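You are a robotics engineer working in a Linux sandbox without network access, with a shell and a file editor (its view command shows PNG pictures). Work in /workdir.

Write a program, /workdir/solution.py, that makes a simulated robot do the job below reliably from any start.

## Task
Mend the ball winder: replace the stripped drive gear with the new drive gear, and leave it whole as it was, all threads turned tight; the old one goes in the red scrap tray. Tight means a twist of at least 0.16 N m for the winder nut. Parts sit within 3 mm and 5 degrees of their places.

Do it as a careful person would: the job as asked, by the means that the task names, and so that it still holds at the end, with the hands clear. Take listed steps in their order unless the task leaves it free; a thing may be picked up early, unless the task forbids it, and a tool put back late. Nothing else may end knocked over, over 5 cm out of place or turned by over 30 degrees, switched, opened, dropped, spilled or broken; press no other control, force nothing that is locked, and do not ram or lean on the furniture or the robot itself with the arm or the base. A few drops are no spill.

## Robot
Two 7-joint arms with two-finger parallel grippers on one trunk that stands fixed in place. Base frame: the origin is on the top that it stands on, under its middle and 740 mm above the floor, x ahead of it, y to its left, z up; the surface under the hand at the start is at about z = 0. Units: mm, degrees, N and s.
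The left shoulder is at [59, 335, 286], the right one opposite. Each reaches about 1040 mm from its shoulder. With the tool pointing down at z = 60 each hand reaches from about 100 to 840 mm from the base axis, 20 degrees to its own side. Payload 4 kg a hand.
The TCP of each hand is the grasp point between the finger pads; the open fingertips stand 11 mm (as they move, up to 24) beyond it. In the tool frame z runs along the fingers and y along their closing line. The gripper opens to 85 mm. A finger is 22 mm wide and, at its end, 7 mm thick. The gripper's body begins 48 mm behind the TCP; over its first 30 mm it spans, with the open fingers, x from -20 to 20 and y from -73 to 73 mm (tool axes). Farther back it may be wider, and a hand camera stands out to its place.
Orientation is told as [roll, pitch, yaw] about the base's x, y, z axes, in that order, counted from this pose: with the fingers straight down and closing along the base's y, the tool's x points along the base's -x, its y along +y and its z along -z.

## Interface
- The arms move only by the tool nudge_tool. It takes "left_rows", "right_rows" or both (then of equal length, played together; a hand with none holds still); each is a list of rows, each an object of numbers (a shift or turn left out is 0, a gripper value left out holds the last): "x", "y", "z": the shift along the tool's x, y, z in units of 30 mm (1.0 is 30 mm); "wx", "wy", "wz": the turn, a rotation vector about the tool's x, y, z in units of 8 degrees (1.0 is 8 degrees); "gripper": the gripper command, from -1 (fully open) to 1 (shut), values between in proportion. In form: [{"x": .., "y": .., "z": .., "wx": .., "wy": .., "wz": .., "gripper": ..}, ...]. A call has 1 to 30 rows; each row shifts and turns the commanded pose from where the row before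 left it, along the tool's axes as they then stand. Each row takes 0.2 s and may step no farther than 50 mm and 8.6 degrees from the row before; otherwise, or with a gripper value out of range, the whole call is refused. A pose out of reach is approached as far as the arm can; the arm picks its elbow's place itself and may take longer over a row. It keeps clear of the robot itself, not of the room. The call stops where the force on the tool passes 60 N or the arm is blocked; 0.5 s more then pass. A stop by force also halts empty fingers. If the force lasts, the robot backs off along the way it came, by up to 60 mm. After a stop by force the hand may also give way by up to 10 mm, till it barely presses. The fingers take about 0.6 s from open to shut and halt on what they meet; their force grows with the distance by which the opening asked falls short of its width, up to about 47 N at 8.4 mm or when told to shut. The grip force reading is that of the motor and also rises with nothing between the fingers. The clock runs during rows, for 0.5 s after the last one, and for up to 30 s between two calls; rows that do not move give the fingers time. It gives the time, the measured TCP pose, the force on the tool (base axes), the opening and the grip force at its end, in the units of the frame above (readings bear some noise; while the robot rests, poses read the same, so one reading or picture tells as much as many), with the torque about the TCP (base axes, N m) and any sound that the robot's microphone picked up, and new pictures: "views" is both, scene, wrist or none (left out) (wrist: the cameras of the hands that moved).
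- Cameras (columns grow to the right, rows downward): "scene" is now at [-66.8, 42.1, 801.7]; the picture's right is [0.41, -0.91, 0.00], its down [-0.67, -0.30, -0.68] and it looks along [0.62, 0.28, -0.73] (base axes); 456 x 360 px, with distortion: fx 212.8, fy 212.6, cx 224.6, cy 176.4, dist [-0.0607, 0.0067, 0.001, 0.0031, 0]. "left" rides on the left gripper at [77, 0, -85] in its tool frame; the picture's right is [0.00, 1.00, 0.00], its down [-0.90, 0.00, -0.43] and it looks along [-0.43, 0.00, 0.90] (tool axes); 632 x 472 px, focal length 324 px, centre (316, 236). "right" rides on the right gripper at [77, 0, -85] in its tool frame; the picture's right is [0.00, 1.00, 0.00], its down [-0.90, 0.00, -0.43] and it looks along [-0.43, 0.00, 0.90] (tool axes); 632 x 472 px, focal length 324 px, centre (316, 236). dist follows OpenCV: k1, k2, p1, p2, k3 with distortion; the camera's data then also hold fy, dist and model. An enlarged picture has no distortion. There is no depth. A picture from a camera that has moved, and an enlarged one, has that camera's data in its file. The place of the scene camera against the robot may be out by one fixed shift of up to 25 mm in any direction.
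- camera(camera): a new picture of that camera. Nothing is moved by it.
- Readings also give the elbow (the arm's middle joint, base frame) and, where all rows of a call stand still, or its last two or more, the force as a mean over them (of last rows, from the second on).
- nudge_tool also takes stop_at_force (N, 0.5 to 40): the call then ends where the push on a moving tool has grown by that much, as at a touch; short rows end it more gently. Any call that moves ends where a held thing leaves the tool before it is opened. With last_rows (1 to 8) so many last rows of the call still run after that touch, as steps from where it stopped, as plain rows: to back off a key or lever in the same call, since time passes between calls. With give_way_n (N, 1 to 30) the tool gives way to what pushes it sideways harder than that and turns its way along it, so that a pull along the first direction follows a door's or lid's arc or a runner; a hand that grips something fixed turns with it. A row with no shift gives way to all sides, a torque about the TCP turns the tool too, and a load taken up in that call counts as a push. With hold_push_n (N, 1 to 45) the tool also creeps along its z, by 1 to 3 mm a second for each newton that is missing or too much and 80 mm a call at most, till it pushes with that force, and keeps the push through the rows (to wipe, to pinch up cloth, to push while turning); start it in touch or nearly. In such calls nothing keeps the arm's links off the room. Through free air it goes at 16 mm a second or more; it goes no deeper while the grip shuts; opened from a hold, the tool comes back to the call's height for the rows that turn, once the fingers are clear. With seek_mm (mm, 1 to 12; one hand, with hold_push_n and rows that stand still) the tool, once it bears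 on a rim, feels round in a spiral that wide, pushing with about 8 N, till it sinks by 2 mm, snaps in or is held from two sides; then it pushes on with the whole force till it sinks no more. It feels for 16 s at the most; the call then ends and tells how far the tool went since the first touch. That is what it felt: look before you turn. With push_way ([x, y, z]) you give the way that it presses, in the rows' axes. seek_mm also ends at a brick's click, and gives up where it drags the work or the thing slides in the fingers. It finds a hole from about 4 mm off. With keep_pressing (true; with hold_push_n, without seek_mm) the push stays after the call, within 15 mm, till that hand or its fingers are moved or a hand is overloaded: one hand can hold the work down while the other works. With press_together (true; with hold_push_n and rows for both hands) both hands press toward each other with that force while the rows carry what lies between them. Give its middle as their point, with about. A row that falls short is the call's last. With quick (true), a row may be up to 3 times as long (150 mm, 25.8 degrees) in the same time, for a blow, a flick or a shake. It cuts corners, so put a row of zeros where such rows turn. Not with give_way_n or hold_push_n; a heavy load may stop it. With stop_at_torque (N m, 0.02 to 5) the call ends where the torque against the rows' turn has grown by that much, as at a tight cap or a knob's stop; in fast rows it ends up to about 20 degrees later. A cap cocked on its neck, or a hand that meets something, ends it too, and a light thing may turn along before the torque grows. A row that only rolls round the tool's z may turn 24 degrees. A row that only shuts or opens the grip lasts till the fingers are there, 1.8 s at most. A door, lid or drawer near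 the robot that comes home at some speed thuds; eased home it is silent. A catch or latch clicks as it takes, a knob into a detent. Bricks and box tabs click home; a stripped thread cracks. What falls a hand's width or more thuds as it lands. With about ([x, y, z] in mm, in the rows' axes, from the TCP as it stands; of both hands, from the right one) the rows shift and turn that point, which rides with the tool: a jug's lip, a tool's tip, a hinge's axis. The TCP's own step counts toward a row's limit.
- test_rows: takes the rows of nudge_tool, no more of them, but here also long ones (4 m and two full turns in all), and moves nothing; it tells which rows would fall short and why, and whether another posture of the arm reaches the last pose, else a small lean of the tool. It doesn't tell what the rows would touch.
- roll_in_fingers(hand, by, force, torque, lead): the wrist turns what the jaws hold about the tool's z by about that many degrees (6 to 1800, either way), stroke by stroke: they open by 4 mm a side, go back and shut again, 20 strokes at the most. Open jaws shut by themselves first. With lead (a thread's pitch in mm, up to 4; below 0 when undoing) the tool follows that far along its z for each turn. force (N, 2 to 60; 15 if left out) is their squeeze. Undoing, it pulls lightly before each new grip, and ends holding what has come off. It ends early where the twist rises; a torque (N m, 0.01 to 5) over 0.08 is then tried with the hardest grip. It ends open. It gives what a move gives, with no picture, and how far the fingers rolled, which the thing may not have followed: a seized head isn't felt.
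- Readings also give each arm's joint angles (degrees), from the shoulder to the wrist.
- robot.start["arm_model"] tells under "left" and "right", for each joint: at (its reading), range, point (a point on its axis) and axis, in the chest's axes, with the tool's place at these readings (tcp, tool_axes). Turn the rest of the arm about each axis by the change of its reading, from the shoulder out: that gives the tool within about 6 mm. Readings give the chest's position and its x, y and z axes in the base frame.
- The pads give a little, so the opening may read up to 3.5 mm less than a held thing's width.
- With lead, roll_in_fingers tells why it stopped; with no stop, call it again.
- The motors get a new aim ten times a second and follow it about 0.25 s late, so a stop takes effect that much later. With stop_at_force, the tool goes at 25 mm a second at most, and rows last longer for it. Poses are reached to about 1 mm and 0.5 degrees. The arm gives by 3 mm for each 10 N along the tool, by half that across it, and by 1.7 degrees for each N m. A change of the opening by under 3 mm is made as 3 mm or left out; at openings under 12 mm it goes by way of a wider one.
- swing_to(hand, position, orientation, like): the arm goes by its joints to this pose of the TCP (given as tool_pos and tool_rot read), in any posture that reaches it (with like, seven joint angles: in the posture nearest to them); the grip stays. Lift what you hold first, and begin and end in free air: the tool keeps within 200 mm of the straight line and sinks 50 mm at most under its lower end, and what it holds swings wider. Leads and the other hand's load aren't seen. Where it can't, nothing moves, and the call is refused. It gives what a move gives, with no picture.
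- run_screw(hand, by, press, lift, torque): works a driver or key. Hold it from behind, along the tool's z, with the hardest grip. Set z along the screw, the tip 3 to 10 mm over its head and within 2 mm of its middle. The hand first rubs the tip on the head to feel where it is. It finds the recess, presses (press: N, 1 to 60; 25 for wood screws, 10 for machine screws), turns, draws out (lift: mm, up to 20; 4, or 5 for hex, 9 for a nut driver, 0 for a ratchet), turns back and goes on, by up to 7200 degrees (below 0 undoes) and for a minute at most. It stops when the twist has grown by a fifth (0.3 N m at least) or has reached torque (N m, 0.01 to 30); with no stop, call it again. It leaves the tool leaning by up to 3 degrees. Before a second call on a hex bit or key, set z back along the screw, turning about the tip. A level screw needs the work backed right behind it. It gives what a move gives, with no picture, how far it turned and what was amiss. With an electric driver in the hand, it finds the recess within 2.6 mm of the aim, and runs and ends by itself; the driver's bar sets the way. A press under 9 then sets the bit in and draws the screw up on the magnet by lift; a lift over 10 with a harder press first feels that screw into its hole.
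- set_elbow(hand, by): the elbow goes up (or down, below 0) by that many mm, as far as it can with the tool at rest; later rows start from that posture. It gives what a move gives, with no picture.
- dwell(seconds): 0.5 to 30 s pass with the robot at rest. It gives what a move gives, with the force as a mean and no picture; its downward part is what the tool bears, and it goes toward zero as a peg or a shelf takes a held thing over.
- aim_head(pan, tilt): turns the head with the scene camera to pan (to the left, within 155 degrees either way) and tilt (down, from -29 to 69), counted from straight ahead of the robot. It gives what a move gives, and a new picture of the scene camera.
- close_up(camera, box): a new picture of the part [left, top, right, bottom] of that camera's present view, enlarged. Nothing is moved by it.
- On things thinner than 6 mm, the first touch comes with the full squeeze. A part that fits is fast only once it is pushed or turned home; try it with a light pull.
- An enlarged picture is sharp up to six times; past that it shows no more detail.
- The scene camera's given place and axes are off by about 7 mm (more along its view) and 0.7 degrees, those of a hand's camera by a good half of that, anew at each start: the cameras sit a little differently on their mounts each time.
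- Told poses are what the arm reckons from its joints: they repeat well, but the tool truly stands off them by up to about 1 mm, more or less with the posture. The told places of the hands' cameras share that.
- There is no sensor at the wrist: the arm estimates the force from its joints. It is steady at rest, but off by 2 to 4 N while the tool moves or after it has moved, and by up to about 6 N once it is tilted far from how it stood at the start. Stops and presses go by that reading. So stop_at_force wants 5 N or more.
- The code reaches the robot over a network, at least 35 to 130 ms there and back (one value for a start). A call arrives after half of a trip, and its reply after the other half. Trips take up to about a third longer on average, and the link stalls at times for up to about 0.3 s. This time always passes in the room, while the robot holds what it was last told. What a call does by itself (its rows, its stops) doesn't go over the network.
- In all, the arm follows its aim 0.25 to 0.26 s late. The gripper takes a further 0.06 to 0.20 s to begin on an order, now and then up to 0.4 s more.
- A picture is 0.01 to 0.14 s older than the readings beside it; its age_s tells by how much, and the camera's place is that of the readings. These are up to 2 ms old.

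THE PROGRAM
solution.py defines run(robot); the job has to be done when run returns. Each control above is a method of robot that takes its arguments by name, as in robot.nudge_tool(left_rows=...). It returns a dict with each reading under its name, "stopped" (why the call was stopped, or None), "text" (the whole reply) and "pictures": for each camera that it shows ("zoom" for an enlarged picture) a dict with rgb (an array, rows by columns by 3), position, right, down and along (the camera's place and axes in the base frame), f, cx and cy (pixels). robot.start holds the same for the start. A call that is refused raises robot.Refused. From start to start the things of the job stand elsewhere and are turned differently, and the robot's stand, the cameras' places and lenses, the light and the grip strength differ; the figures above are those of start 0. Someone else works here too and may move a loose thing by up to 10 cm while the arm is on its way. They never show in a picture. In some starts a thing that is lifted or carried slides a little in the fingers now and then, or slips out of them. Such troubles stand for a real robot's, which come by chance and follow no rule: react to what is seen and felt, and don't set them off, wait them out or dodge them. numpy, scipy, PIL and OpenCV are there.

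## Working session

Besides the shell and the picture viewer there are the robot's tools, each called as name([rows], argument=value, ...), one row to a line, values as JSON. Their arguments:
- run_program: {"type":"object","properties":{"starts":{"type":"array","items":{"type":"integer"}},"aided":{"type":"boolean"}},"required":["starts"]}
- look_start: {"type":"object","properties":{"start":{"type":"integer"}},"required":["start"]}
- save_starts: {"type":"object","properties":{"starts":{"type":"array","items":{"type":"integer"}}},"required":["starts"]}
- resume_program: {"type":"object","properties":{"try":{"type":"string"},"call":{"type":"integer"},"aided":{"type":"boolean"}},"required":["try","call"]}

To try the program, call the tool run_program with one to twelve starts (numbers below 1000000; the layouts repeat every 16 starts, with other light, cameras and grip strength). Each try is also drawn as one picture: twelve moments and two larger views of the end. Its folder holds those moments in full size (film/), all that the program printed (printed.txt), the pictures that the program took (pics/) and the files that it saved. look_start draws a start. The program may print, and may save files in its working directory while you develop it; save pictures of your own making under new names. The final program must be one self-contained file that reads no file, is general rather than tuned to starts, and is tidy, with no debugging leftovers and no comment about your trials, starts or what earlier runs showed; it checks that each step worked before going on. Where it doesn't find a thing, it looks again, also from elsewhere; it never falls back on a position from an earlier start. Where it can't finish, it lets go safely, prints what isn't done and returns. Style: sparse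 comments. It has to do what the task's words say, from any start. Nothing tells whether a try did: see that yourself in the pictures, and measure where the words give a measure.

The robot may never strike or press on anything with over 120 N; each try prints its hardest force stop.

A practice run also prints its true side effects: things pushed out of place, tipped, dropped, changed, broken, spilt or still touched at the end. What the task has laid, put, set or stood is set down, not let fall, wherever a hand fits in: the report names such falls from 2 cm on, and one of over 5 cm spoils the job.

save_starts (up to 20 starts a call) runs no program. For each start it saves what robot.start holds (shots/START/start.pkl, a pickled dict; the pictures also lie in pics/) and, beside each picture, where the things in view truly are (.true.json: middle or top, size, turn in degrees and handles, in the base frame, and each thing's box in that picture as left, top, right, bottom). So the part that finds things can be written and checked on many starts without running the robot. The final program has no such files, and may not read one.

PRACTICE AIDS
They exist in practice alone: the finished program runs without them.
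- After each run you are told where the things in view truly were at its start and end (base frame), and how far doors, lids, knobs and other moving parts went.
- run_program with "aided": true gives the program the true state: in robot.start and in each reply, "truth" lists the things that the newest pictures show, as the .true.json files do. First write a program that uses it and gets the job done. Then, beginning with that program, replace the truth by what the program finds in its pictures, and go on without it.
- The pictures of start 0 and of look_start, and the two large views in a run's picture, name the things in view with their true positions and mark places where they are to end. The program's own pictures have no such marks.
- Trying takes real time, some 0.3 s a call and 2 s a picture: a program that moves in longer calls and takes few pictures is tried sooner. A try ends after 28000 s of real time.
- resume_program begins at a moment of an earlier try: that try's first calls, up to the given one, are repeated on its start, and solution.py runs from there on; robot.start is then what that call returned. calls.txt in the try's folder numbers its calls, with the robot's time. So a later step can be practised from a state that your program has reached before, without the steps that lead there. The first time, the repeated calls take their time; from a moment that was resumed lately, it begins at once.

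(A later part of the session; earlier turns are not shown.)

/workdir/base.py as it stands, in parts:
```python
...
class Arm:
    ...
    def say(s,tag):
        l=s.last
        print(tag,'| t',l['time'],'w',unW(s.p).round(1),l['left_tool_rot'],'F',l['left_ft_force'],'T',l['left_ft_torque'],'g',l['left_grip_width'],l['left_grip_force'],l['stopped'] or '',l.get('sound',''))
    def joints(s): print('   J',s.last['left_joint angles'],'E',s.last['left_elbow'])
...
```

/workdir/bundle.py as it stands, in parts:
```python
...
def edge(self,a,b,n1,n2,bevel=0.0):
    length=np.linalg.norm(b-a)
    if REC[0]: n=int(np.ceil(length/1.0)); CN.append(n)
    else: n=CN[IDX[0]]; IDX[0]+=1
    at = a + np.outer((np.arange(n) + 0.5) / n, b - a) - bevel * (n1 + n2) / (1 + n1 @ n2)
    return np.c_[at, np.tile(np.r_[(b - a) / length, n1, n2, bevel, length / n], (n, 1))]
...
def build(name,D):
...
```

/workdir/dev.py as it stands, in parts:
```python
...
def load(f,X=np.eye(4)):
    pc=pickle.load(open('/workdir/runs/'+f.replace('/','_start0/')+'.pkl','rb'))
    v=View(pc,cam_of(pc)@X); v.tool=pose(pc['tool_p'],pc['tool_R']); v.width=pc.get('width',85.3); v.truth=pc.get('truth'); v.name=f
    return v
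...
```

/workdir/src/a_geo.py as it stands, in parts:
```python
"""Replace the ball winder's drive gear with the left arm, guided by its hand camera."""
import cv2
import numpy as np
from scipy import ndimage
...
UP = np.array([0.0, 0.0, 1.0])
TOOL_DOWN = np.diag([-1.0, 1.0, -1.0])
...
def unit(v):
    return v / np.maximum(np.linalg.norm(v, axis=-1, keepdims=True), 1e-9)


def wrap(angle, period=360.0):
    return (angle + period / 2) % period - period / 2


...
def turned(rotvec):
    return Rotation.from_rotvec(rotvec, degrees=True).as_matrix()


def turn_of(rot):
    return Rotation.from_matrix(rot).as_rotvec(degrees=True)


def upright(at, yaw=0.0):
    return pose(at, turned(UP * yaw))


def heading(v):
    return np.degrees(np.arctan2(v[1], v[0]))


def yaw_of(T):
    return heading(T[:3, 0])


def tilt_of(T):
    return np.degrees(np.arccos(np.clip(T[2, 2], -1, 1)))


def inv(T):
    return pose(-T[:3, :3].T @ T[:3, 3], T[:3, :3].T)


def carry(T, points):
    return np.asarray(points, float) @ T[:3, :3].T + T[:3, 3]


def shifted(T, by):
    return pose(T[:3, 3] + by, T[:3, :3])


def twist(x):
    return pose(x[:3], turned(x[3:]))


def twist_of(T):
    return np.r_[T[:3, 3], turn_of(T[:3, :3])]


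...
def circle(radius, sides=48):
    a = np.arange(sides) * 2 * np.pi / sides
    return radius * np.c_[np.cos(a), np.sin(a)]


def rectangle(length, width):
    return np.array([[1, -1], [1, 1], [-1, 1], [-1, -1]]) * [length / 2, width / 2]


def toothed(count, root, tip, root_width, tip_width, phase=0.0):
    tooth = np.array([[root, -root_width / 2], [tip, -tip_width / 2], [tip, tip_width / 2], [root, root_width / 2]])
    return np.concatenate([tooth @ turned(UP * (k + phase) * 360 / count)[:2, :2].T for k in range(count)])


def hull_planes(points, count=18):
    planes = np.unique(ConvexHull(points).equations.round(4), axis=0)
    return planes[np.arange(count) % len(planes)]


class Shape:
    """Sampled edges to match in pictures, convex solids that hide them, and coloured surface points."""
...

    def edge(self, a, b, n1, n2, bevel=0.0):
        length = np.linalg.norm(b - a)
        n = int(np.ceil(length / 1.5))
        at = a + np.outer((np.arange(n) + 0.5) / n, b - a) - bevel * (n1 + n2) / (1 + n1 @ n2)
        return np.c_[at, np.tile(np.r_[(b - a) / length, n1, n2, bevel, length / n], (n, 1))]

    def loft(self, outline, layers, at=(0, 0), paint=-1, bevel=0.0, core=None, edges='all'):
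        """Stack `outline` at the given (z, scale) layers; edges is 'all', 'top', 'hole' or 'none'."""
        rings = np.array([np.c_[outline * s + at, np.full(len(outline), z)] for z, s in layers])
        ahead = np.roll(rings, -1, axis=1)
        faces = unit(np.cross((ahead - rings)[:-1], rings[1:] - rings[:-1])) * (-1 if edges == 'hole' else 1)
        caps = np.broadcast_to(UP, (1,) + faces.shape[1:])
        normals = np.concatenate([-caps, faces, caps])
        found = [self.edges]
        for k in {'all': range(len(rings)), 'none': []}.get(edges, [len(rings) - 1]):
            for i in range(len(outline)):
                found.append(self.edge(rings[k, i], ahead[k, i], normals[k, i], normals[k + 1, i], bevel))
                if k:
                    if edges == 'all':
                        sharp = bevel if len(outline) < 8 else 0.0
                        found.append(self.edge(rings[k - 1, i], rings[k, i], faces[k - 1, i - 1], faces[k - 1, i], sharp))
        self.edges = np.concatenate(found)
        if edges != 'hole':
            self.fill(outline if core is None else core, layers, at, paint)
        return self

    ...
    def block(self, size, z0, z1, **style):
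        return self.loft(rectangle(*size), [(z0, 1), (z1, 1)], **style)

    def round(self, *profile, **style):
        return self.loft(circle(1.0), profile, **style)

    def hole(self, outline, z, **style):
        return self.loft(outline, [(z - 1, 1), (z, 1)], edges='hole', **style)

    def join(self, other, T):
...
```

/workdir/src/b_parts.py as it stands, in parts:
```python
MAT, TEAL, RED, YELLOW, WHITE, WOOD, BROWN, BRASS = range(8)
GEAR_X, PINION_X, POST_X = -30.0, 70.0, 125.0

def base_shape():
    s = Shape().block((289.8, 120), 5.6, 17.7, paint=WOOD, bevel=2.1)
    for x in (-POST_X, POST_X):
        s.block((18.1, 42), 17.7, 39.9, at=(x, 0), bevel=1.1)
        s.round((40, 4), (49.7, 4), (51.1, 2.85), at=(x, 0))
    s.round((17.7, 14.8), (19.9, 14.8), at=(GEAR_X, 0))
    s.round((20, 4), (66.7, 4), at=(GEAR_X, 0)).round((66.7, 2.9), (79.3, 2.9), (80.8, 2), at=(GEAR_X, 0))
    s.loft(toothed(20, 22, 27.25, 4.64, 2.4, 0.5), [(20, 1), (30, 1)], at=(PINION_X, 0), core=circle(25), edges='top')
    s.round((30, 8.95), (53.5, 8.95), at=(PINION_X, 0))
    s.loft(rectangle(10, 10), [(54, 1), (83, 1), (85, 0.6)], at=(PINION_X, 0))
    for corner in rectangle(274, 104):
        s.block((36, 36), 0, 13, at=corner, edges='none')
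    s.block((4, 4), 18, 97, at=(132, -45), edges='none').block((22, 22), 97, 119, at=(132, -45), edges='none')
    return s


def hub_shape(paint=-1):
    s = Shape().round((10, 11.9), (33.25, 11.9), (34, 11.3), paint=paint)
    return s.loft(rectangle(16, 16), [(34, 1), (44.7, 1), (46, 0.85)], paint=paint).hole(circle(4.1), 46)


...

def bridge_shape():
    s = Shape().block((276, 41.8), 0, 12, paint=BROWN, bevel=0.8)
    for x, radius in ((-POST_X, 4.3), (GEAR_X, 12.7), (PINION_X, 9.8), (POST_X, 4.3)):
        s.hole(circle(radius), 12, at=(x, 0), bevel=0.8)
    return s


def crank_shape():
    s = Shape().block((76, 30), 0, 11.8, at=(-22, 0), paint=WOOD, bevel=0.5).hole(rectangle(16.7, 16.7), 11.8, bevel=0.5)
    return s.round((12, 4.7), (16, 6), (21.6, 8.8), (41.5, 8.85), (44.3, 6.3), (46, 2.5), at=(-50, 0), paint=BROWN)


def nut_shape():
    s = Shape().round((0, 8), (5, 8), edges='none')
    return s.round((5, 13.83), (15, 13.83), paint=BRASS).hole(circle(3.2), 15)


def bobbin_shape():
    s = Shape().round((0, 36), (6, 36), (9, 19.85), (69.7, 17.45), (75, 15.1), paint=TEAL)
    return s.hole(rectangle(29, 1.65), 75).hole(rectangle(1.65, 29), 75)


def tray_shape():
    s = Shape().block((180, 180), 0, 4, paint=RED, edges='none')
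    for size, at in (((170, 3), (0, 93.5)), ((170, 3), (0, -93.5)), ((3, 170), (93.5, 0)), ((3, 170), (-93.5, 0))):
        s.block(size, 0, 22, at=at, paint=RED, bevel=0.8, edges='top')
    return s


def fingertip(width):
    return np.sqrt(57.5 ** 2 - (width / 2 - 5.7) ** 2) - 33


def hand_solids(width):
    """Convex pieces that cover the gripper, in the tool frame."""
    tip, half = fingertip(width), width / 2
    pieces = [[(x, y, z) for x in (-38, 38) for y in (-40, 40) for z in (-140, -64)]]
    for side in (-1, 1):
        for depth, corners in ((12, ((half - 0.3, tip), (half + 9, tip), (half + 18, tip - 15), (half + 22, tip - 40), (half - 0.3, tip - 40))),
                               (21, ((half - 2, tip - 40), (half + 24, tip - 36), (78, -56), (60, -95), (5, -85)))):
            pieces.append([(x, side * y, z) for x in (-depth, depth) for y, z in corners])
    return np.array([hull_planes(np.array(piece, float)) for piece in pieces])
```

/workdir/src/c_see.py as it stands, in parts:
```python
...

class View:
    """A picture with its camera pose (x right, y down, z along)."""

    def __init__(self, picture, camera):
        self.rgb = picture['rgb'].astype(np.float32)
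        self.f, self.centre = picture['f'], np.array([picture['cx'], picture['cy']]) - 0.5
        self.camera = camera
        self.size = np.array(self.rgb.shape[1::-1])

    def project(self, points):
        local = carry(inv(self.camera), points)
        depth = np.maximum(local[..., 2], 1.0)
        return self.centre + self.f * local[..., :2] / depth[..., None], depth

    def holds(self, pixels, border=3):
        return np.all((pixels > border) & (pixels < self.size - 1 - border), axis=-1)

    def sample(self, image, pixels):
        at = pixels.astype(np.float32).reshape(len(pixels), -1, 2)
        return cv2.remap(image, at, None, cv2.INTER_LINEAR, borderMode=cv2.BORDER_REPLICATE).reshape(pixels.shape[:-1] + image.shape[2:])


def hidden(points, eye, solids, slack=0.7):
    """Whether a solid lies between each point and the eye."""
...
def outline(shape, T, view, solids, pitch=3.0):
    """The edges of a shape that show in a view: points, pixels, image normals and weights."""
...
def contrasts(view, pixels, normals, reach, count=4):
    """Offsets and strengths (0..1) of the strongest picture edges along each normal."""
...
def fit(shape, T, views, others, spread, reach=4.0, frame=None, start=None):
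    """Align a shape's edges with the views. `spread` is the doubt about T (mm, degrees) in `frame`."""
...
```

```bash
cd /workdir
python3 - <<'EOF'
s=open('/workdir/src/b_parts.py').read()
a=s.index('def base_shape'); b=s.index('def hub_shape')
s=s[:a]+'''def base_shape():
    s = Shape().block((289.8, 120), 5.6, 17.7, paint=WOOD, bevel=2.1)
    for x in (-POST_X, POST_X):
        s.block((18.1, 42), 17.7, 39.9, at=(x, 0), bevel=1.1)
        s.round((40, 4), (49.7, 4), (51.1, 2.85), at=(x, 0))
    s.round((17.7, 14.8), (19.9, 14.8), at=(GEAR_X, 0))
    s.round((20, 4), (66.7, 4), at=(GEAR_X, 0)).round((66.7, 2.9), (79.3, 2.9), (80.8, 2), at=(GEAR_X, 0))
    for corner in rectangle(274, 104):
        s.block((36, 36), 0, 13, at=corner, edges='none')
    return s.block((4, 4), 18, 97, at=(132, -45), edges='none').block((22, 22), 97, 119, at=(132, -45), edges='none')


def pinion_shape():
    s = Shape().loft(toothed(20, 22, 27.25, 4.64, 2.4, 0.5), [(0, 1), (10, 1)], core=circle(25), edges='top')
    return s.round((10, 8.95), (33.5, 8.95)).loft(rectangle(10, 10), [(34, 1), (63, 1), (65, 0.6)])


'''+s[b:]
a=s.index('def hub_shape'); b=s.index('def bridge_shape')
s=s[:a]+'''def square_shape():
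    return Shape().loft(rectangle(16, 16), [(34, 1), (44.7, 1), (46, 0.85)])


def gear_shape(paint):
    s = square_shape().hole(circle(4.1), 46).round((10, 11.9), (33.25, 11.9), (34, 11.3), paint=paint)
    return s.loft(toothed(60, 72.23, 77.35, 5.13, 2.42), [(0, 1), (10, 1)], paint=paint, core=circle(75), edges='top')


'''+s[b:]
a=s.index('def hand_solids')
s=s[:a]+'''def hand_pieces(width):
    """Corner points of convex pieces that cover the hand, in the tool frame; the last one is the camera."""
    tip, half = fingertip(width), width / 2
    pieces = [[(x, y, z) for x, y in circle(radius, 8) for z in span] for radius, span in ((41, (-150, -64)), (55, (-320, -150)))]
    for side in (-1, 1):
        for depth, corners in ((11, ((half, tip), (half + 8, tip), (half + 8, tip - 40), (half, tip - 40))),
                               (13, ((half + 6, tip - 10), (half + 15, tip - 14), (half + 21, tip - 42), (half + 6, tip - 42))),
                               (20, ((half - 1, tip - 44), (half + 22, tip - 43), (half + 34, -55), (72, -75), (55, -100), (5, -85)))):
            pieces.append([(x, side * y, z) for x in (-depth, depth) for y, z in corners])
    pieces.append([(x, y, z) for x in (30, 100) for y in (-26, 26) for z in (-125, -68)])
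    return [np.array(piece, float) for piece in pieces]


@lru_cache(maxsize=None)
def hand_solids(width):
    return np.array([hull_planes(piece) for piece in hand_pieces(width)])


@lru_cache(maxsize=None)
def hand_points(width):
    share = np.linspace(0, 1, 5)[:, None, None, None]
    points = [(piece * share + piece[:, None] * (1 - share)).reshape(-1, 3) for piece in hand_pieces(width)]
    return np.unique(np.concatenate(points).round(), axis=0)

'''
open('/workdir/src/b_parts.py','w').write(s)
s=open('/workdir/src/a_geo.py').read()
s=s.replace('import cv2\n','from functools import lru_cache\n\nimport cv2\n')
s=s.replace('''                if k:
                    if edges == 'all':
                        sharp = bevel if len(outline) < 8 else 0.0
                        found.append(self.edge(rings[k - 1, i], rings[k, i], faces[k - 1, i - 1], faces[k - 1, i], sharp))
''','''                if k and edges == 'all':
                    found.append(self.edge(rings[k - 1, i], rings[k, i], faces[k - 1, i - 1], faces[k - 1, i], bevel))
''')
s=s.replace("    def edge(self, a, b","    @staticmethod\n    def edge(a, b")
s=s.replace('''def twist(x):''','''def apart(A, B):
    """Distance and angle between two poses."""
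    return np.linalg.norm(A[:3, 3] - B[:3, 3]), np.linalg.norm(turn_of(A[:3, :3].T @ B[:3, :3]))


def near(A, B, distance, angle):
    return bool(np.all(np.array(apart(A, B)) < (distance, angle)))


def twist(x):''')
open('/workdir/src/a_geo.py','w').write(s)
s=open('/workdir/src/c_see.py').read()
s=s.replace('''    def holds(self''','''    def ground(self, pixels, z):
        rays = np.c_[(pixels - self.centre) / self.f, np.ones(len(pixels))] @ self.camera[:3, :3].T
        return self.camera[:3, 3] + rays * ((z - self.camera[2, 3]) / np.minimum(rays[:, 2:], -1e-3))

    def holds(self''')
s=s.replace('''        self.f, self.centre =''','''        self.tones = np.log(cv2.GaussianBlur(self.rgb, (0, 0), 1.2) + 6) @ TONE_AXES
        self.f, self.centre =''')
s=s.replace('''class View:''','''TONE_AXES = np.array([[1, 0, 1 / 3], [-1, -1, 1 / 3], [0, 1, 1 / 3]], np.float32)
# Log red/green and blue/green against the mat, from pale to deep, and the spread about that line.
PAINTS = {
    MAT: ((0.0, 0.0), (0.01, -0.01), 0.045), TEAL: ((-0.28, 0.0), (-1.4, 0.0), 0.09),
    RED: ((0.8, -0.16), (1.4, -0.25), 0.12), YELLOW: ((0.19, -0.56), (0.3, -0.8), 0.07),
    WHITE: ((0.07, -0.03), (0.1, -0.09), 0.05), WOOD: ((0.21, -0.3), (0.34, -0.48), 0.06),
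    BROWN: ((0.27, -0.16), (0.48, -0.35), 0.06), BRASS: ((0.06, -0.35), (0.47, -1.4), 0.13),
}


class Light:
    """How well picture tones agree with each paint, given the mat's tone."""

    def __init__(self, mat=(-0.08, 0.02, 4.5), doubt=0.09):
        self.mat, self.doubt = np.array(mat, np.float32), doubt

    def agree(self, tones, paint):
        pale, deep, spread = PAINTS[paint]
        hue, line = tones[..., :2] - self.mat[:2] - pale, np.subtract(deep, pale)
        off = hue - np.clip(hue @ line / (line @ line), 0, 1)[..., None] * line
        match = np.exp(-0.5 * (off ** 2).sum(-1) / (spread ** 2 + self.doubt ** 2))
        bright = np.clip((tones[..., 2] - self.mat[2] - 0.1) / 0.3, 0, 1)
        if paint == WHITE:
            match = np.where(tones[..., 2] > 5.45, 1, match * bright)
        return match.astype(np.float32)


class View:''')
s+='''
def best_fit(shape, starts, views, others, spread, reach=4.0):
    return max((fit(shape, T, views, others, spread, reach) for T in starts), key=lambda found: found.score)


def agreement(shape, T, view, solids):
    """How well a shape's edges lie on picture edges as it stands."""
    points, pixels, normals, weight = outline(shape, T, view, solids)
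    if len(points) < 5:
        return 0.0
    scale = view.f / view.project(points)[1]
    where, strength = contrasts(view, pixels, normals, 3)
    return float(weight @ (strength * np.exp(-0.5 * (where / np.hypot(0.5, 0.15 * scale)[:, None]) ** 2)).max(1) / weight.sum())


def paint_match(shape, T, view, others, light):
    """Mean agreement of a shape's visible surface with its paints, and the share of it that is in sight."""
    rows = np.flatnonzero(shape.paint >= 0)
    rows = rows[::max(1, len(rows) // 500)]
    points, eye = carry(T, shape.skin[rows, :3]), view.camera[:3, 3]
    facing = ((shape.skin[rows, 3:] @ T[:3, :3].T) * unit(eye - points)).sum(1) > 0.2
    facing &= ~hidden(points, eye, shape.solids @ inv(T))
    pixels = view.project(points)[0]
    seen = facing & view.holds(pixels) & ~hidden(points, eye, others)
    if seen.sum() < 5:
        return 0.0, 0.0
    tones, paint = view.sample(view.tones, pixels[seen]), shape.paint[rows[seen]]
    return sum(light.agree(tones[paint == p], p).sum() for p in set(paint)) / seen.sum(), seen.sum() / facing.sum()


def colour_search(shape, rest, view, light, blind, level, allowed, yaws, keep=3):
    """Likely poses, by colour alone, of a shape that rests as `rest` on a surface at height `level`."""
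    skin, normals = carry(rest, shape.skin[:, :3]), shape.skin[:, 3:] @ rest[:3, :3].T
    shown = (shape.paint >= 0) & (normals[:, 2] > -0.1) & ~hidden(skin, UP * 400, shape.solids @ inv(rest))
    groups = [(p, skin[shown & (shape.paint == p)]) for p in set(shape.paint[shown])]
    groups = [(p, points[np.linspace(0, len(points) - 1, 50).astype(int)]) for p, points in groups if len(points) > 15]
    maps = {p: light.agree(view.tones, p) for p, _ in groups}
    rim = skin[ConvexHull(skin[:, :2]).vertices]
    middle = np.r_[(rim.min(0) + rim.max(0))[:2] / 2, 0]
    sides = np.roll(rim, -1, 0) - rim
    along = np.r_[0, np.cumsum(np.linalg.norm(sides[:, :2], axis=1))]
    at = np.linspace(0, along[-1], 40, endpoint=False)
    k = np.searchsorted(along, at, 'right') - 1
    halo = rim[k] + sides[k] * ((at - along[k]) / np.diff(along)[k])[:, None] + 7 * unit(np.cross(sides[k], UP))
    own = np.max(list(maps.values()), axis=0)
    step = np.clip(along[-1] / 70, 3, 9)
    seeds = view.ground(np.argwhere((own[::2, ::2] > 0.5) & ~blind[::2, ::2])[:, ::-1] * 2.0, level + skin[shown, 2].mean())
    seeds = np.unique((seeds[allowed(seeds)][:, :2] / step).round(), axis=0) * step
    if not len(seeds):
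        return []
    seeds = seeds[::1 + len(seeds) * len(yaws) // 40000]
    seeds = np.c_[seeds, np.full(len(seeds), level)]

    def mean(image, points, yaw):
        pixels = view.project(seeds[:, None] + (points - middle) @ turned(UP * yaw).T)[0]
        return np.where(view.holds(pixels, 0), view.sample(image, pixels), 0.3).mean(1)

    own, maps = np.where(blind, 0.3, own), {p: np.where(blind, 0.3, image) for p, image in maps.items()}
    scores = np.array([np.mean([mean(maps[p], points, yaw) for p, points in groups], axis=0) - 0.6 * mean(own, halo, yaw)
                       for yaw in yaws])
    found = []
    for flat in np.argsort(-scores, axis=None)[:400]:
        i, j = np.unravel_index(flat, scores.shape)
        T = upright(seeds[j], yaws[i]) @ pose(-middle) @ rest
        if scores[i, j] > 0.15 and len(found) < keep and not any(near(T, other, 2.5 * step, 20) for _, other in found):
            found.append((scores[i, j], T))
    return found

'''
open('/workdir/src/c_see.py','w').write(s)
EOF
cat > src/d_arm.py <<'EOF'

# ---------------------------------------------------------------- the arm

class Slipped(Exception):
    """The held part has left the fingers."""


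class Hindered(Exception):
    """A step has failed; it may be tried afresh."""


class Unfinished(Exception):
    """The job cannot be taken further."""


def hand_turn(yaw, lean=0.0):
    """Tool rotation at this yaw, with the fingers swung toward the camera's side by `lean`."""
    return turned(UP * yaw) @ turned((0, lean, 0)) @ TOOL_DOWN


def camera_pose(picture):
    return pose(picture['position'], np.c_[picture['right'], picture['down'], picture['along']])


def jaw_command(width):
    return {'gripper': float(np.clip(1 - 2 * width / 85, -1, 1))}


class Arm:
    def __init__(self, robot):
        self.robot, self.reply = robot, robot.start
        model = robot.start['arm_model']['left']
        joints = np.array(model['point'])
        self.shoulder = joints[1] + robot.start['chest position']
        self.span = np.linalg.norm(joints[3] - joints[1]) + np.linalg.norm(joints[5] - joints[3])
        self.wrist = np.linalg.norm(joints[5] - model['tcp'])
        self.mount = inv(self.pose) @ camera_pose(robot.start['pictures']['left'])
        self.holding = False

    @property
    def pose(self):
        rot = Rotation.from_euler('xyz', self.reply['left_tool_rot'], degrees=True).as_matrix()
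        return pose(self.reply['left_tool_pos'], rot @ TOOL_DOWN)

    @property
    def width(self):
        return int(np.clip(round(self.reply['left_grip_width']), 0, 85))

    def azimuth(self, point):
        return heading(point - self.shoulder)

    def roll(self, T):
        """The hand's turn from the middle of the last joint's range."""
        return wrap(heading(T[:3, 1]) + 90 - self.azimuth(T[:3, 3]))

    def slack(self, T):
        """How much farther the arm could stretch at this pose."""
        return self.span - np.linalg.norm(T[:3, 3] - self.wrist * T[:3, 2] - self.shoulder)

    def reaches(self, T):
        return 14 < self.slack(T) < 420 and abs(self.roll(T)) < 160

    def line(self, A, B, step=35.0, turn=8.0):
        """Poses from A to B, turning the way that the wrist can."""
        yaws = [self.roll(T) + self.azimuth(T[:3, 3]) for T in (A, B)]
        leans = [turned(-UP * yaw) @ T[:3, :3] for yaw, T in zip(yaws, (A, B))]
        swing, shift = turn_of(leans[0].T @ leans[1]), B[:3, 3] - A[:3, 3]
        count = int(np.ceil(max(np.linalg.norm(shift) / step, (abs(yaws[1] - yaws[0]) + np.linalg.norm(swing)) / turn, 1e-6)))
        return [pose(A[:3, 3] + s * shift, turned(UP * (yaws[0] + s * (yaws[1] - yaws[0]))) @ leans[0] @ turned(s * swing))
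                for s in np.arange(1, count + 1) / count]

    def take(self, reply):
        self.reply = reply
        if self.holding and ('left the tool' in (reply['stopped'] or '') or reply['left_grip_width'] < 6):
            self.holding = False
            raise Slipped
        return reply

    def send(self, rows, **options):
        """Play rows; tells whether they ran without a stop."""
        for k in range(0, len(rows), 30):
            if self.take(self.robot.nudge_tool(left_rows=rows[k:k + 30], **options))['stopped']:
                return False
        return True

    def follow(self, poses, **options):
        rows = []
        for A, B in zip([self.pose] + poses, poses):
            step = twist_of(inv(A) @ B) / [30, 30, 30, 8, 8, 8]
            rows.append(dict(zip(('x', 'y', 'z', 'wx', 'wy', 'wz'), map(float, step))))
        return self.send(rows, **options)

    def move(self, goal, step=35.0, **options):
        return self.follow(self.line(self.pose, goal, step), **options)

    def rise(self, by, step=20.0, **options):
        return self.move(shifted(self.pose, UP * by), step, **options)

    def settle(self, goal, tolerance=0.35):
        for _ in range(3):
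            if near(self.pose, goal, tolerance, 0.3):
                break
            self.follow(self.line(self.pose, goal, 10) + [goal])

    def jaws(self, width):
        if width:
            self.holding = False
        self.send([jaw_command(width)])

    def picture(self, box=None):
        if box is None:
            return self.take(self.robot.camera(camera='left'))['pictures']['left']
        return self.take(self.robot.close_up(camera='left', box=[float(v) for v in box]))['pictures']['zoom']

    def gaze(self, target, distance, yaw, lean):
        """A tool pose within reach that shows `target` above the fingers in the picture."""
        outward = np.cross(turned(UP * self.azimuth(target))[:, 0], UP)
        offset = carry(self.mount, distance * unit(np.array([0, -0.15, 1])))
        for extra in range(0, 60, 6):
            rot = turned(outward * extra) @ hand_turn(yaw, lean)
            T = pose(target - rot @ offset, rot)
            if self.reaches(T):
                return T
        return None

EOF
```

```text
(no output)
```

```bash
cd /workdir; ls -la src; wc -l src/*; python3 -c "exec(open('dev.py').read()); print('ok')"
```

```text
total 40
drwxr-xr-x 2 agent agent  4096 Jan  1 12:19 .
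drwxr-xr-x 7 agent agent  4096 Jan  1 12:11 ..
-rw-r--r-- 1 agent agent  6494 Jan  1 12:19 a_geo.py
-rw-r--r-- 1 agent agent  3865 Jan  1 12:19 b_parts.py
-rw-r--r-- 1 agent agent 11963 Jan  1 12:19 c_see.py
-rw-r--r-- 1 agent agent  4900 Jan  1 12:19 d_arm.py
  181 src/a_geo.py
   88 src/b_parts.py
  223 src/c_see.py
  125 src/d_arm.py
  617 total
ok
```

```bash
cd /workdir; cat > src/e_bench.py <<'EOF'

# ---------------------------------------------------------------- what lies where

BOARD = np.array([[-400.0, -95.0], [400.0, 230.0]])
GRID_CORNER, GRID_CELLS, CELL = np.array([-600.0, -320.0]), (300, 200), 4.0
CONVINCING = 0.36


class Part:
    """A thing on the bench. Seat, entry, clear and park are given in the frame of the winder's base.

    entry is the height of the foot where the close fit begins, clear where it is free of all pins.
    The pads take the part at x = hold, no lower than floor; period is its symmetry about the vertical.
    """

    def __init__(self, name, shape, seat=None, entry=0.0, clear=0.0, park=None,
                 width=0.0, hold=0.0, floor=0.0, lean=0.0, period=360, flats=False):
        self.name, self.shape, self.entry, self.clear, self.park = name, shape, entry, clear, park
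        self.width, self.hold, self.floor, self.lean, self.period, self.flats = width, hold, floor, lean, period, flats
        self.seat = None if seat is None else pose(seat)
        self.mounted = False
        self.T = None

    def points(self, count=400):
        return self.shape.skin[::max(1, len(self.shape.skin) // count), :3]


class Bench:
    def __init__(self, arm):
        self.arm, self.light, self.correction = arm, Light(), np.eye(4)
        gear = dict(seat=(GEAR_X, 0, 20), entry=81, clear=85, park=(-60, 150), width=24, floor=12.5, period=90)
        self.old = Part('stripped drive gear', gear_shape(YELLOW), **gear)
        self.new = Part('new drive gear', gear_shape(WHITE), lean=35, **gear)
        self.bridge = Part('bridge', bridge_shape(), (0, 0, 40), 54, 85, (-240, 150), 42, floor=2, flats=True)
        self.crank = Part('crank', crank_shape(), (GEAR_X, 0, 54), 66, 81, (-45, 185), 30, -15, 2, flats=True)
        self.nut = Part('nut', nut_shape(), (GEAR_X, 0, 67), 81, 81, (-30, 115), 27.5, floor=3, period=90)
        self.bobbin = Part('bobbin', bobbin_shape(), (PINION_X, 0, 54), 85, 85, (85, 150), 37, floor=38, lean=25, period=90)
        self.base = Part('base', base_shape(), (0, 0, 0))
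        self.pinion = Part('pinion', pinion_shape(), (PINION_X, 0, 20), period=90)
        self.tray = Part('scrap tray', tray_shape(), period=90)
        self.parts = [self.base, self.pinion, self.old, self.bridge, self.crank, self.nut, self.bobbin, self.new, self.tray]
        self.square = square_shape()
        self.home = None
        self.held, self.grip = None, None

    def others(self, *left_out):
        return [p for p in self.parts if p.T is not None and p not in left_out]

    def blockers(self, *left_out):
        hand = hand_solids(self.arm.width)[:-1] @ inv(self.arm.pose)
        return np.concatenate([hand] + [p.shape.solids @ inv(p.T) for p in self.others(*left_out)])

    def winder(self):
        members = [p for p in self.parts if p.mounted]
        shape = Shape()
        for p in members:
            shape.join(p.shape, inv(self.base.T) @ p.T)
        return shape, members

    def put_winder(self, T):
        change = T @ inv(self.base.T)
        for p in self.parts:
            if p.mounted:
                p.T = change @ p.T

    def on_board(self, points, margin=0.0):
        flat = carry(inv(self.home), points)[..., :2]
        return np.all((flat > BOARD[0] + margin) & (flat < BOARD[1] - margin), axis=-1)

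    def heights(self, margin, *left_out):
        """A function that gives the height of whatever stands within `margin` of each point."""
        def cells(points):
            index = ((carry(inv(self.home), points)[..., :2] - GRID_CORNER) / CELL).astype(int)
            return tuple(np.moveaxis(np.clip(index, 0, np.array(GRID_CELLS) - 1), -1, 0))

        grid = np.full(GRID_CELLS, self.home[2, 3])
        grid[:, :int((BOARD[0, 1] - 45 - GRID_CORNER[1]) / CELL)] += 150
        for p in self.others(*left_out):
            points = carry(p.T, p.shape.skin[:, :3])
            np.maximum.at(grid, cells(points), points[:, 2])
        grid = ndimage.maximum_filter(grid, 2 * int(round(margin / CELL)) + 1)
        return lambda points: grid[cells(points)]

    def touches(self, tool, width, *left_out, margin=2.0):
        """Whether the hand at this pose would touch the mat or a part."""
        if carry(tool, hand_points(width))[:, 2].min() < self.home[2, 3] + 1:
            return True
        points = np.concatenate([carry(inv(tool) @ p.T, p.shape.skin[:, :3]) for p in self.others(*left_out)])
        for piece, planes in zip(hand_pieces(width), hand_solids(width)):
            close = points[np.all((points > piece.min(0) - margin) & (points < piece.max(0) + margin), axis=1)]
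            if np.any((close @ planes[:, :3].T + planes[:, 3]).max(1) < margin):
                return True
        return False

    def look(self, *details):
        """A picture from the hand, and an enlarged one round each (point, radius)."""
        picture = self.arm.picture()
        views = [View(picture, camera_pose(picture) @ self.correction)]
        for point, radius in details:
            pixel, depth = views[0].project(point)
            half = views[0].size / 2 / np.clip(depth * views[0].size[1] / (2 * radius * views[0].f), 1.2, 5)
            middle = np.clip(pixel, half, views[0].size - half)
            picture = self.arm.picture(np.r_[middle - half, middle + half])
            views.append(View(picture, camera_pose(picture) @ self.correction))
        if self.held:
            self.held.T = self.arm.pose @ self.grip
        return views

    def blind(self, view):
        """The pixels that the hand and its load cover."""
        rows, columns = np.mgrid[0:view.size[1]:4, 0:view.size[0]:4]
        rays = np.c_[(np.c_[columns.ravel(), rows.ravel()] - view.centre) / view.f, np.ones(rows.size)]
        solids = self.blockers(*(p for p in self.parts if p is not self.held))
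        mask = hidden(carry(view.camera, rays * 400), view.camera[:3, 3], solids, -1.5).reshape(rows.shape)
        return cv2.resize(mask.astype(np.uint8), tuple(view.size), interpolation=cv2.INTER_NEAREST) > 0

    # ---- the winder

    def find_winder(self, view, around):
        for p in self.parts[:7]:
            p.T, p.mounted = p.seat, True
        shape, members = self.winder()
        guesses = colour_search(shape, np.eye(4), view, self.light, self.blind(view), 10.0,
                                lambda points: np.linalg.norm((points - around)[:, :2], axis=1) < 130, range(0, 360, 6))
        if guesses:
            found = best_fit(shape, [T for _, T in guesses], [view], self.blockers(*members), (12, 12, 15, 0.5, 0.5, 5), 14)
            if found.score > 0.3:
                self.put_winder(found.T)
                self.home = upright(found.T[:3, 3], yaw_of(found.T))
                return True
        return False

    def calibrate(self, shots, reach):
        """Solve for the camera's mount and the winder's place from (view, told camera, hand solids) shots."""
        shape, _ = self.winder()
        seen = []
        for view, told, hand in shots:
            view.camera = told @ self.correction
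            found = fit(shape, self.home, [view], hand, (6, 6, 6, 0.7, 0.7, 0.7), reach)
            if found.score > 0.3:
                doubt = np.linalg.inv(found.information + 0.01 * np.eye(6)) + np.diag([0.35] * 3 + [0.07] * 3) ** 2
                seen.append((told, inv(view.camera) @ found.T, np.linalg.inv(np.linalg.cholesky(doubt))))

        def misfit(x):
            errors = [scale @ twist_of(inv(upright(x[6:9], x[9])) @ told @ twist(x[:6]) @ relative) for told, relative, scale in seen]
            return np.concatenate(errors + [x[:6] / [4, 4, 4, 0.45, 0.45, 0.45]])

        x = least_squares(misfit, np.r_[twist_of(self.correction), self.home[:3, 3], yaw_of(self.home)], loss='soft_l1', f_scale=2).x
        self.correction, self.home = twist(x[:6]), upright(x[6:9], x[9])
        self.put_winder(self.home)
        return len(seen)

    def sample_mat(self, views):
        grid = np.mgrid[-380:380:10, 90:215:10, 0:1].reshape(3, -1).T
        points, tones = carry(self.home, grid), []
        for view in views:
            pixels = view.project(points)[0]
            tones.append(view.sample(view.tones, pixels)[view.holds(pixels) & (pixels[:, 1] < 0.55 * view.size[1])])
        self.light = Light(np.median(np.concatenate(tones), axis=0), 0.02)

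    def track_winder(self, views):
        shape, members = self.winder()
        found = fit(shape, self.home, views, self.blockers(*members), (1.2, 1.2, 0.5, 0.08, 0.08, 0.3), 3.5, start=self.base.T)
        if found.score > 0.25:
            self.put_winder(found.T)
        return found.score > 0.25

    # ---- single parts

    def is_gear(self, part):
        return part in (self.old, self.new)

    def match(self, part, starts, views, spread, reach):
        if self.is_gear(part):
            starts = [T @ upright((0, 0, 0), yaw) for T in starts for yaw in (0, -2, 2)]
        if part is self.nut:
            spread = (*spread[:5], 0.05)
        return best_fit(part.shape, starts, views, self.blockers(part), spread, reach)

    def convinces(self, part, found, views):
        paint, share = paint_match(part.shape, found.T, views[0], self.blockers(part), self.light)
        return found.score > CONVINCING and found.seen > 25 and (paint > 0.3 or share < 0.15 or found.score > 0.55)

    def square_up(self, part, views):
        """The teeth tell a gear's turn only within a tooth; its square tells the rest."""
        others, scores = self.blockers(part), []
        turns = [part.T @ upright((0, 0, 0), 6 * k) for k in range(-7, 8)]
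        for T in turns:
            solids = np.r_[others, part.shape.solids @ inv(T)]
            scores.append(agreement(self.square, T, views[-1], solids))
        scores[7] += 0.03
        part.T = turns[int(np.argmax(scores))]

    def flat(self, T, level=0.0):
        return upright((T[0, 3], T[1, 3], self.home[2, 3] + level), yaw_of(T))

    def measure(self, part, views, reach=4.0):
        """Refine the pose of a part that is about where it is believed to be; tells whether it is."""
        if part.mounted:
            self.track_winder(views)
        spread = (1.5, 1.5, 2, 1.5, 1.5, 3) if part.mounted or tilt_of(part.T) > 2 else (4, 4, 0.6, 0.15, 0.15, 4)
        found = self.match(part, [part.T], views, spread, reach)
        if not self.convinces(part, found, views):
            return False
        part.T = found.T
        if part is self.new and len(views) > 1:
            self.square_up(part, views)
        return True

    def search(self, part, views):
        """Look for a part anywhere on the board."""
        yaws = range(0, part.period, 6) if part.flats or part is self.tray else [0]
        guesses = colour_search(part.shape, np.eye(4), views[0], self.light, self.blind(views[0]), self.home[2, 3],
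                                lambda points: self.on_board(points, -40), yaws)
        for _, T in guesses:
            turns = (0, 22, 45, 68) if part is self.bobbin else (0,)
            found = self.match(part, [T @ upright((0, 0, 0), yaw) for yaw in turns], views, (6, 6, 1, 0.2, 0.2, 10), 9)
            found = self.match(part, [self.flat(found.T)], views, (3, 3, 0.8, 0.2, 0.2, 3), 3)
            if self.convinces(part, found, views):
                part.T, part.mounted = found.T, False
                return True
        return False

    def track_held(self, views):
        """Measure how the held part sits in the fingers; tells whether it was recognised."""
        part, tool = self.held, self.arm.pose
        pads = tool @ pose((0, 0, fingertip(part.width) - 8))
        others, before = self.blockers(part), part.T
        loose = (2.5, 0.5, 2.5, 0.5, 3, 0.5 if part.flats or part is self.nut else 2)
        found = fit(part.shape, before, views, others, loose, 3.5, pads)
        if found.score < 0.5 or not near(found.T, before, 1.0, 1.0):
            slides = [pads @ twist(np.array([0, 0, 0, 0, turn, 0.0])) @ inv(pads) @ shifted(before, -UP * drop)
                      for turn in (0, -5, 5, -11, 11, -18, 18) for drop in (0, 5)]
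            wide = (5, 0.5, 5, 0.7, 10, loose[5])
            found = max([found] + [fit(part.shape, before, views, others, wide, 5, pads, T) for T in slides], key=lambda f: f.score)
        if found.score < 0.3:
            return False
        part.T = found.T
        if part is self.new and len(views) > 1:
            self.square_up(part, views)
        self.grip = inv(tool) @ part.T
        return True

    def mat_is_free(self, part, T, view):
        """Whether the mat shows bare all round the place where a part is to lie."""
        skin = part.shape.skin[:, :2]
        low, high = skin.min(0) - 12, skin.max(0) + 12
        points = carry(T, np.mgrid[low[0]:high[0]:5, low[1]:high[1]:5, 0:1].reshape(3, -1).T)
        pixels = view.project(points)[0]
        seen = view.holds(pixels) & self.on_board(points, 4) & ~hidden(points, view.camera[:3, 3], self.blockers(), -2)
        if seen.sum() < 10:
            return True
        tones = view.sample(view.tones, pixels[seen])
        return np.mean(np.max([self.light.agree(tones, p) for p in PAINTS if p != MAT], axis=0) > 0.7) < 0.08

EOF
cat > src/f_job.py <<'EOF'

# ---------------------------------------------------------------- the job

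NUT_LOOSE = 6.4
NUT_PITCH = 1.0
NUT_TORQUE = 0.3


class Job:
    def __init__(self, robot):
        self.robot, self.arm = robot, Arm(robot)
        self.bench = Bench(self.arm)

    # ---- getting about

    def cargo(self):
        points, b = hand_points(self.arm.width), self.bench
        return np.r_[points, carry(b.grip, b.held.points())] if b.held else points

    def clearance(self):
        """A function that tells by how much a tool pose is too low for safe travel."""
        heights, cargo = self.bench.heights(8, self.bench.held), self.cargo()

        def lack(T):
            points = carry(T, cargo)
            return (heights(points) + 6 - points[:, 2]).max()
        return lack

    def travel(self, goal):
        """Go to a pose, or to the first safe one above it, by the lowest short way over the parts."""
        arm, lack, start = self.arm, self.clearance(), self.arm.pose
        goal = shifted(goal, UP * max(0.0, lack(goal)))
        direct = arm.line(start, goal, 10, 5)
        s = np.arange(1, len(direct) + 1) / len(direct)
        side = np.cross(goal[:3, 3] - start[:3, 3], UP)
        best = None
        for bow in (0, -0.15, 0.15, -0.3, 0.3):
            path = [shifted(T, side * bow * np.sin(np.pi * t)) for T, t in zip(direct, s)]
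            need = np.array([lack(T) for T in path])
            for first in np.unique(np.linspace(max(0.0, min(lack(start), need[0])), max(0.0, need.max()), 9)):
                last = max(0.0, ((need - first * (1 - s)) / s).max())
                way = [shifted(T, UP * (first + (last - first) * t)) for T, t in zip(path, s)]
                cost = first + last + 1.5 * abs(bow) ** 1.5 * np.linalg.norm(side) + 20 * max(0.0, 8 - min(map(arm.slack, way)))
                if best is None or cost < best[0]:
                    best = cost, first, last, way
        _, first, last, way = best
        step = 25 if self.bench.held else 40
        poses = arm.line(start, shifted(start, UP * first), step) + [shifted(start, UP * first)] if first > 1 else []
        for T, following in zip(way, way[1:]):
            if not near(poses[-1] if poses else start, following, step, 8.3):
                poses.append(T)
        poses += way[-1:] * 2
        if last > 1:
            poses += arm.line(way[-1], goal, step) + [goal]
        if not arm.follow(poses) or not near(arm.pose, goal, 8, 4):
            raise Hindered('the hand did not get to its place')

    def watch(self, point, distance, yaw=None, lean=15):
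        pose_ = self.arm.gaze(point, distance, self.arm.azimuth(point) - 180 if yaw is None else yaw, lean)
        if pose_ is None:
            return None
        self.travel(pose_)
        return self.bench.look()

    # ---- finding things

    def bobbin_spots(self):
        """Places of teal patches of the bobbin's size, from the first pictures and then from a look round."""
        def pictures():
            yield from (self.robot.start['pictures'][name] for name in ('left', 'scene', 'right'))
            for pan in (30, -20, 80):
                yield self.robot.aim_head(pan=pan, tilt=45)['pictures']['scene']

        for picture in pictures():
            view = View(picture, camera_pose(picture))
            _, _, stats, middles = cv2.connectedComponentsWithStats((self.bench.light.agree(view.tones, TEAL) > 0.8).astype(np.uint8))
            spots = view.ground(middles[1:], 100.0)
            areas = stats[1:, cv2.CC_STAT_AREA] * (view.project(spots)[1] / view.f) ** 2
            yield from (spots[k] for k in np.argsort(np.abs(np.log(areas / 3500)))[:2] if 700 < areas[k] < 12000)

    def survey(self):
        arm, b = self.arm, self.bench
        arm.jaws(85)
        for spot in self.bobbin_spots():
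            above = arm.gaze(spot - UP * 50, 400, arm.azimuth(spot) - 180, 20)
            if above is not None and arm.follow(arm.line(arm.pose, above) + [above]):
                views = b.look()
                if b.find_winder(views[0], spot):
                    break
        else:
            raise Unfinished('the winder was not found')
        shots = [(views[0], views[0].camera, b.blockers(*b.parts))]
        b.sample_mat(views)
        for part in (b.tray, b.new):
            b.search(part, views)
        for turn, lean in ((90, -25), (270, 35), (180, 20)):
            views = self.watch(carry(b.home, (0, 0, 45)), 280, yaw_of(b.home) - turn, lean)
            if views:
                shots.append((views[0], views[0].camera @ inv(b.correction), b.blockers(*b.parts)))
                b.calibrate(shots, 10)
        if b.calibrate(shots, 3) < 3:
            raise Unfinished('the winder could not be measured')
        b.sample_mat([shot[0] for shot in shots])
        self.note_turns(b.look())
        for part in (b.tray, b.new):
            if part.T is None:
                self.find(part)

    def note_turns(self, views):
        """Record how the crank and the bobbin are turned, so that they go back the same way."""
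        b = self.bench
        b.track_winder(views)
        for part, driven in ((b.crank, (b.old, b.new, b.nut)), (b.bobbin, (b.pinion,))):
            starts = [part.T @ upright((0, 0, 0), yaw) for yaw in range(0, part.period, 10)]
            found = b.match(part, starts, views, (0.4, 0.4, 0.5, 1, 1, 8), 5)
            if not b.convinces(part, found, views):
                raise Unfinished(f'the {part.name} is not on the winder')
            for p in (part, *driven):
                p.seat = upright(p.seat[:3, 3], wrap(yaw_of(inv(b.base.T) @ found.T), part.period))
                if p.mounted:
                    p.T = b.base.T @ p.seat

    def find(self, part):
        """Look for a part where it was last, then all over the board."""
        b = self.bench
        spots = [] if part.T is None else [(carry(part.T, (part.hold, 0, 0)), 260, 0)]
        spots += [(carry(b.home, (x, 70, 0)), 380, turn) for turn in (0, 60) for x in (230, 0, -230)]
        for point, distance, turn in spots:
            views = self.watch(point, distance, self.arm.azimuth(point) - 180 + turn)
            if views and ((part.T is not None and b.measure(part, views, 7)) or b.search(part, views)):
                return
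        raise Unfinished(f'the {part.name} was not found')

    # ---- taking and putting

    def grasps(self, part, goal):
        """Ways to hold a part, as (tool pose in its frame, goal turned to suit), the most comfortable first."""
        arm, ways = self.arm, []
        for spin in range(0, 360, 180 if part.flats else 15):
            for lean in (0, 12, -12, 25, -25, 35, 42, 50, 58):
                rot, angle = hand_turn(spin + 180, lean), np.radians(abs(lean))
                beyond = min(6.0, 11 * np.tan(angle))
                axis = np.array([part.hold, 0, part.floor + 11 * np.sin(angle) + beyond * np.cos(angle)])
                hold = pose(axis + (beyond - fingertip(part.width)) * rot[:, 2], rot)
                for turn in range(0, 360, part.period):
                    end = goal @ upright((0, 0, 0), turn)
                    tools = [part.T @ hold, end @ hold]
                    slack = min(arm.slack(shifted(T, UP * 75)) for T in tools)
                    if slack > 10 and all(map(arm.reaches, tools)):
                        cost = abs(lean - part.lean) / 8 + sum(abs(arm.roll(T)) for T in tools) / 50 + max(0, 40 - slack) / 10
                        ways.append((cost + (3 if part.flats and spin else 0), hold, end))
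        return [way[1:] for way in sorted(ways, key=lambda way: way[0])]

    def plan(self, part, goals):
        b, opening = self.bench, int(part.width + 16)
        for goal in islice(goals(part), 12):
            for hold, end in self.grasps(part, goal)[:80]:
                if not any(b.touches(shifted(T @ hold, UP * up), opening, part) for T in (part.T, end) for up in (0, 25)):
                    return hold, end
        raise Unfinished(f'there is no way to take the {part.name}')

    def approach(self, part, goals):
        """Hover over a part and measure it until the grasp is settled."""
        arm, b = self.arm, self.bench
        hold, end = self.plan(part, goals)
        for _ in range(6):
            self.travel(shifted(part.T @ hold, UP * 40))
            believed = part.T
            views = b.look(*self.details(part))
            if not (b.measure(part, views) or b.search(part, views)):
                self.find(part)
            elif near(part.T, believed, 6, 2.5):
                return hold, end
            hold, end = self.plan(part, goals)
        raise Hindered(f'the {part.name} keeps moving')

    def details(self, part):
        b = self.bench
        close = {b.new: (40, 30), b.nut: (8, 32), b.bobbin: (70, 32), b.crank: (10, 40)}
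        return [(carry(part.T, UP * close[part][0]), close[part][1])] if part in close else []

    def pick(self, part, goals):
        arm, b = self.arm, self.bench
        arm.jaws(part.width + 16)
        hold, end = self.approach(part, goals)
        tool = part.T @ hold
        arm.settle(shifted(tool, UP * (arm.pose[2, 3] - tool[2, 3])), 1.0)
        if not arm.move(tool, 5, stop_at_force=12):
            raise Hindered(f'the fingers met something on the way to the {part.name}')
        arm.settle(tool, 0.5)
        arm.jaws(0)
        if not -4.5 < arm.reply['left_grip_width'] - part.width < 2.5:
            raise Hindered(f'the {part.name} is not between the fingers')
        grip = inv(arm.pose) @ part.T
        b.held, b.grip, arm.holding = part, shifted(grip, (0, -carry(grip, (part.hold, 0, part.floor))[1], 0)), True
        rise = b.base.T[2, 3] + part.clear + 7 - part.T[2, 3] if part.mounted else 12
        was_mounted, part.mounted = part.mounted, False
        if not arm.rise(rise, 5, stop_at_force=16):
            part.mounted = was_mounted
            arm.move(tool, 5)
            self.release()
            raise Hindered(f'the {part.name} does not come free')
        return end

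    def release(self):
        arm, b = self.arm, self.bench
        if b.held:
            b.held.T = arm.pose @ b.grip
        b.held = None
        arm.jaws(min(85, arm.width + 16))
        arm.rise(20, 10)
        arm.follow(arm.line(arm.pose, top := shifted(arm.pose, UP * 22), 11) + [top])

    def hover(self, part, goal, height):
        self.travel(shifted(goal, UP * height) @ inv(self.bench.grip))

    def lower(self, goal, gentle_from, force=11):
        """Sink till the held part is just past `goal`, slowly from that height on; gives what is still missing."""
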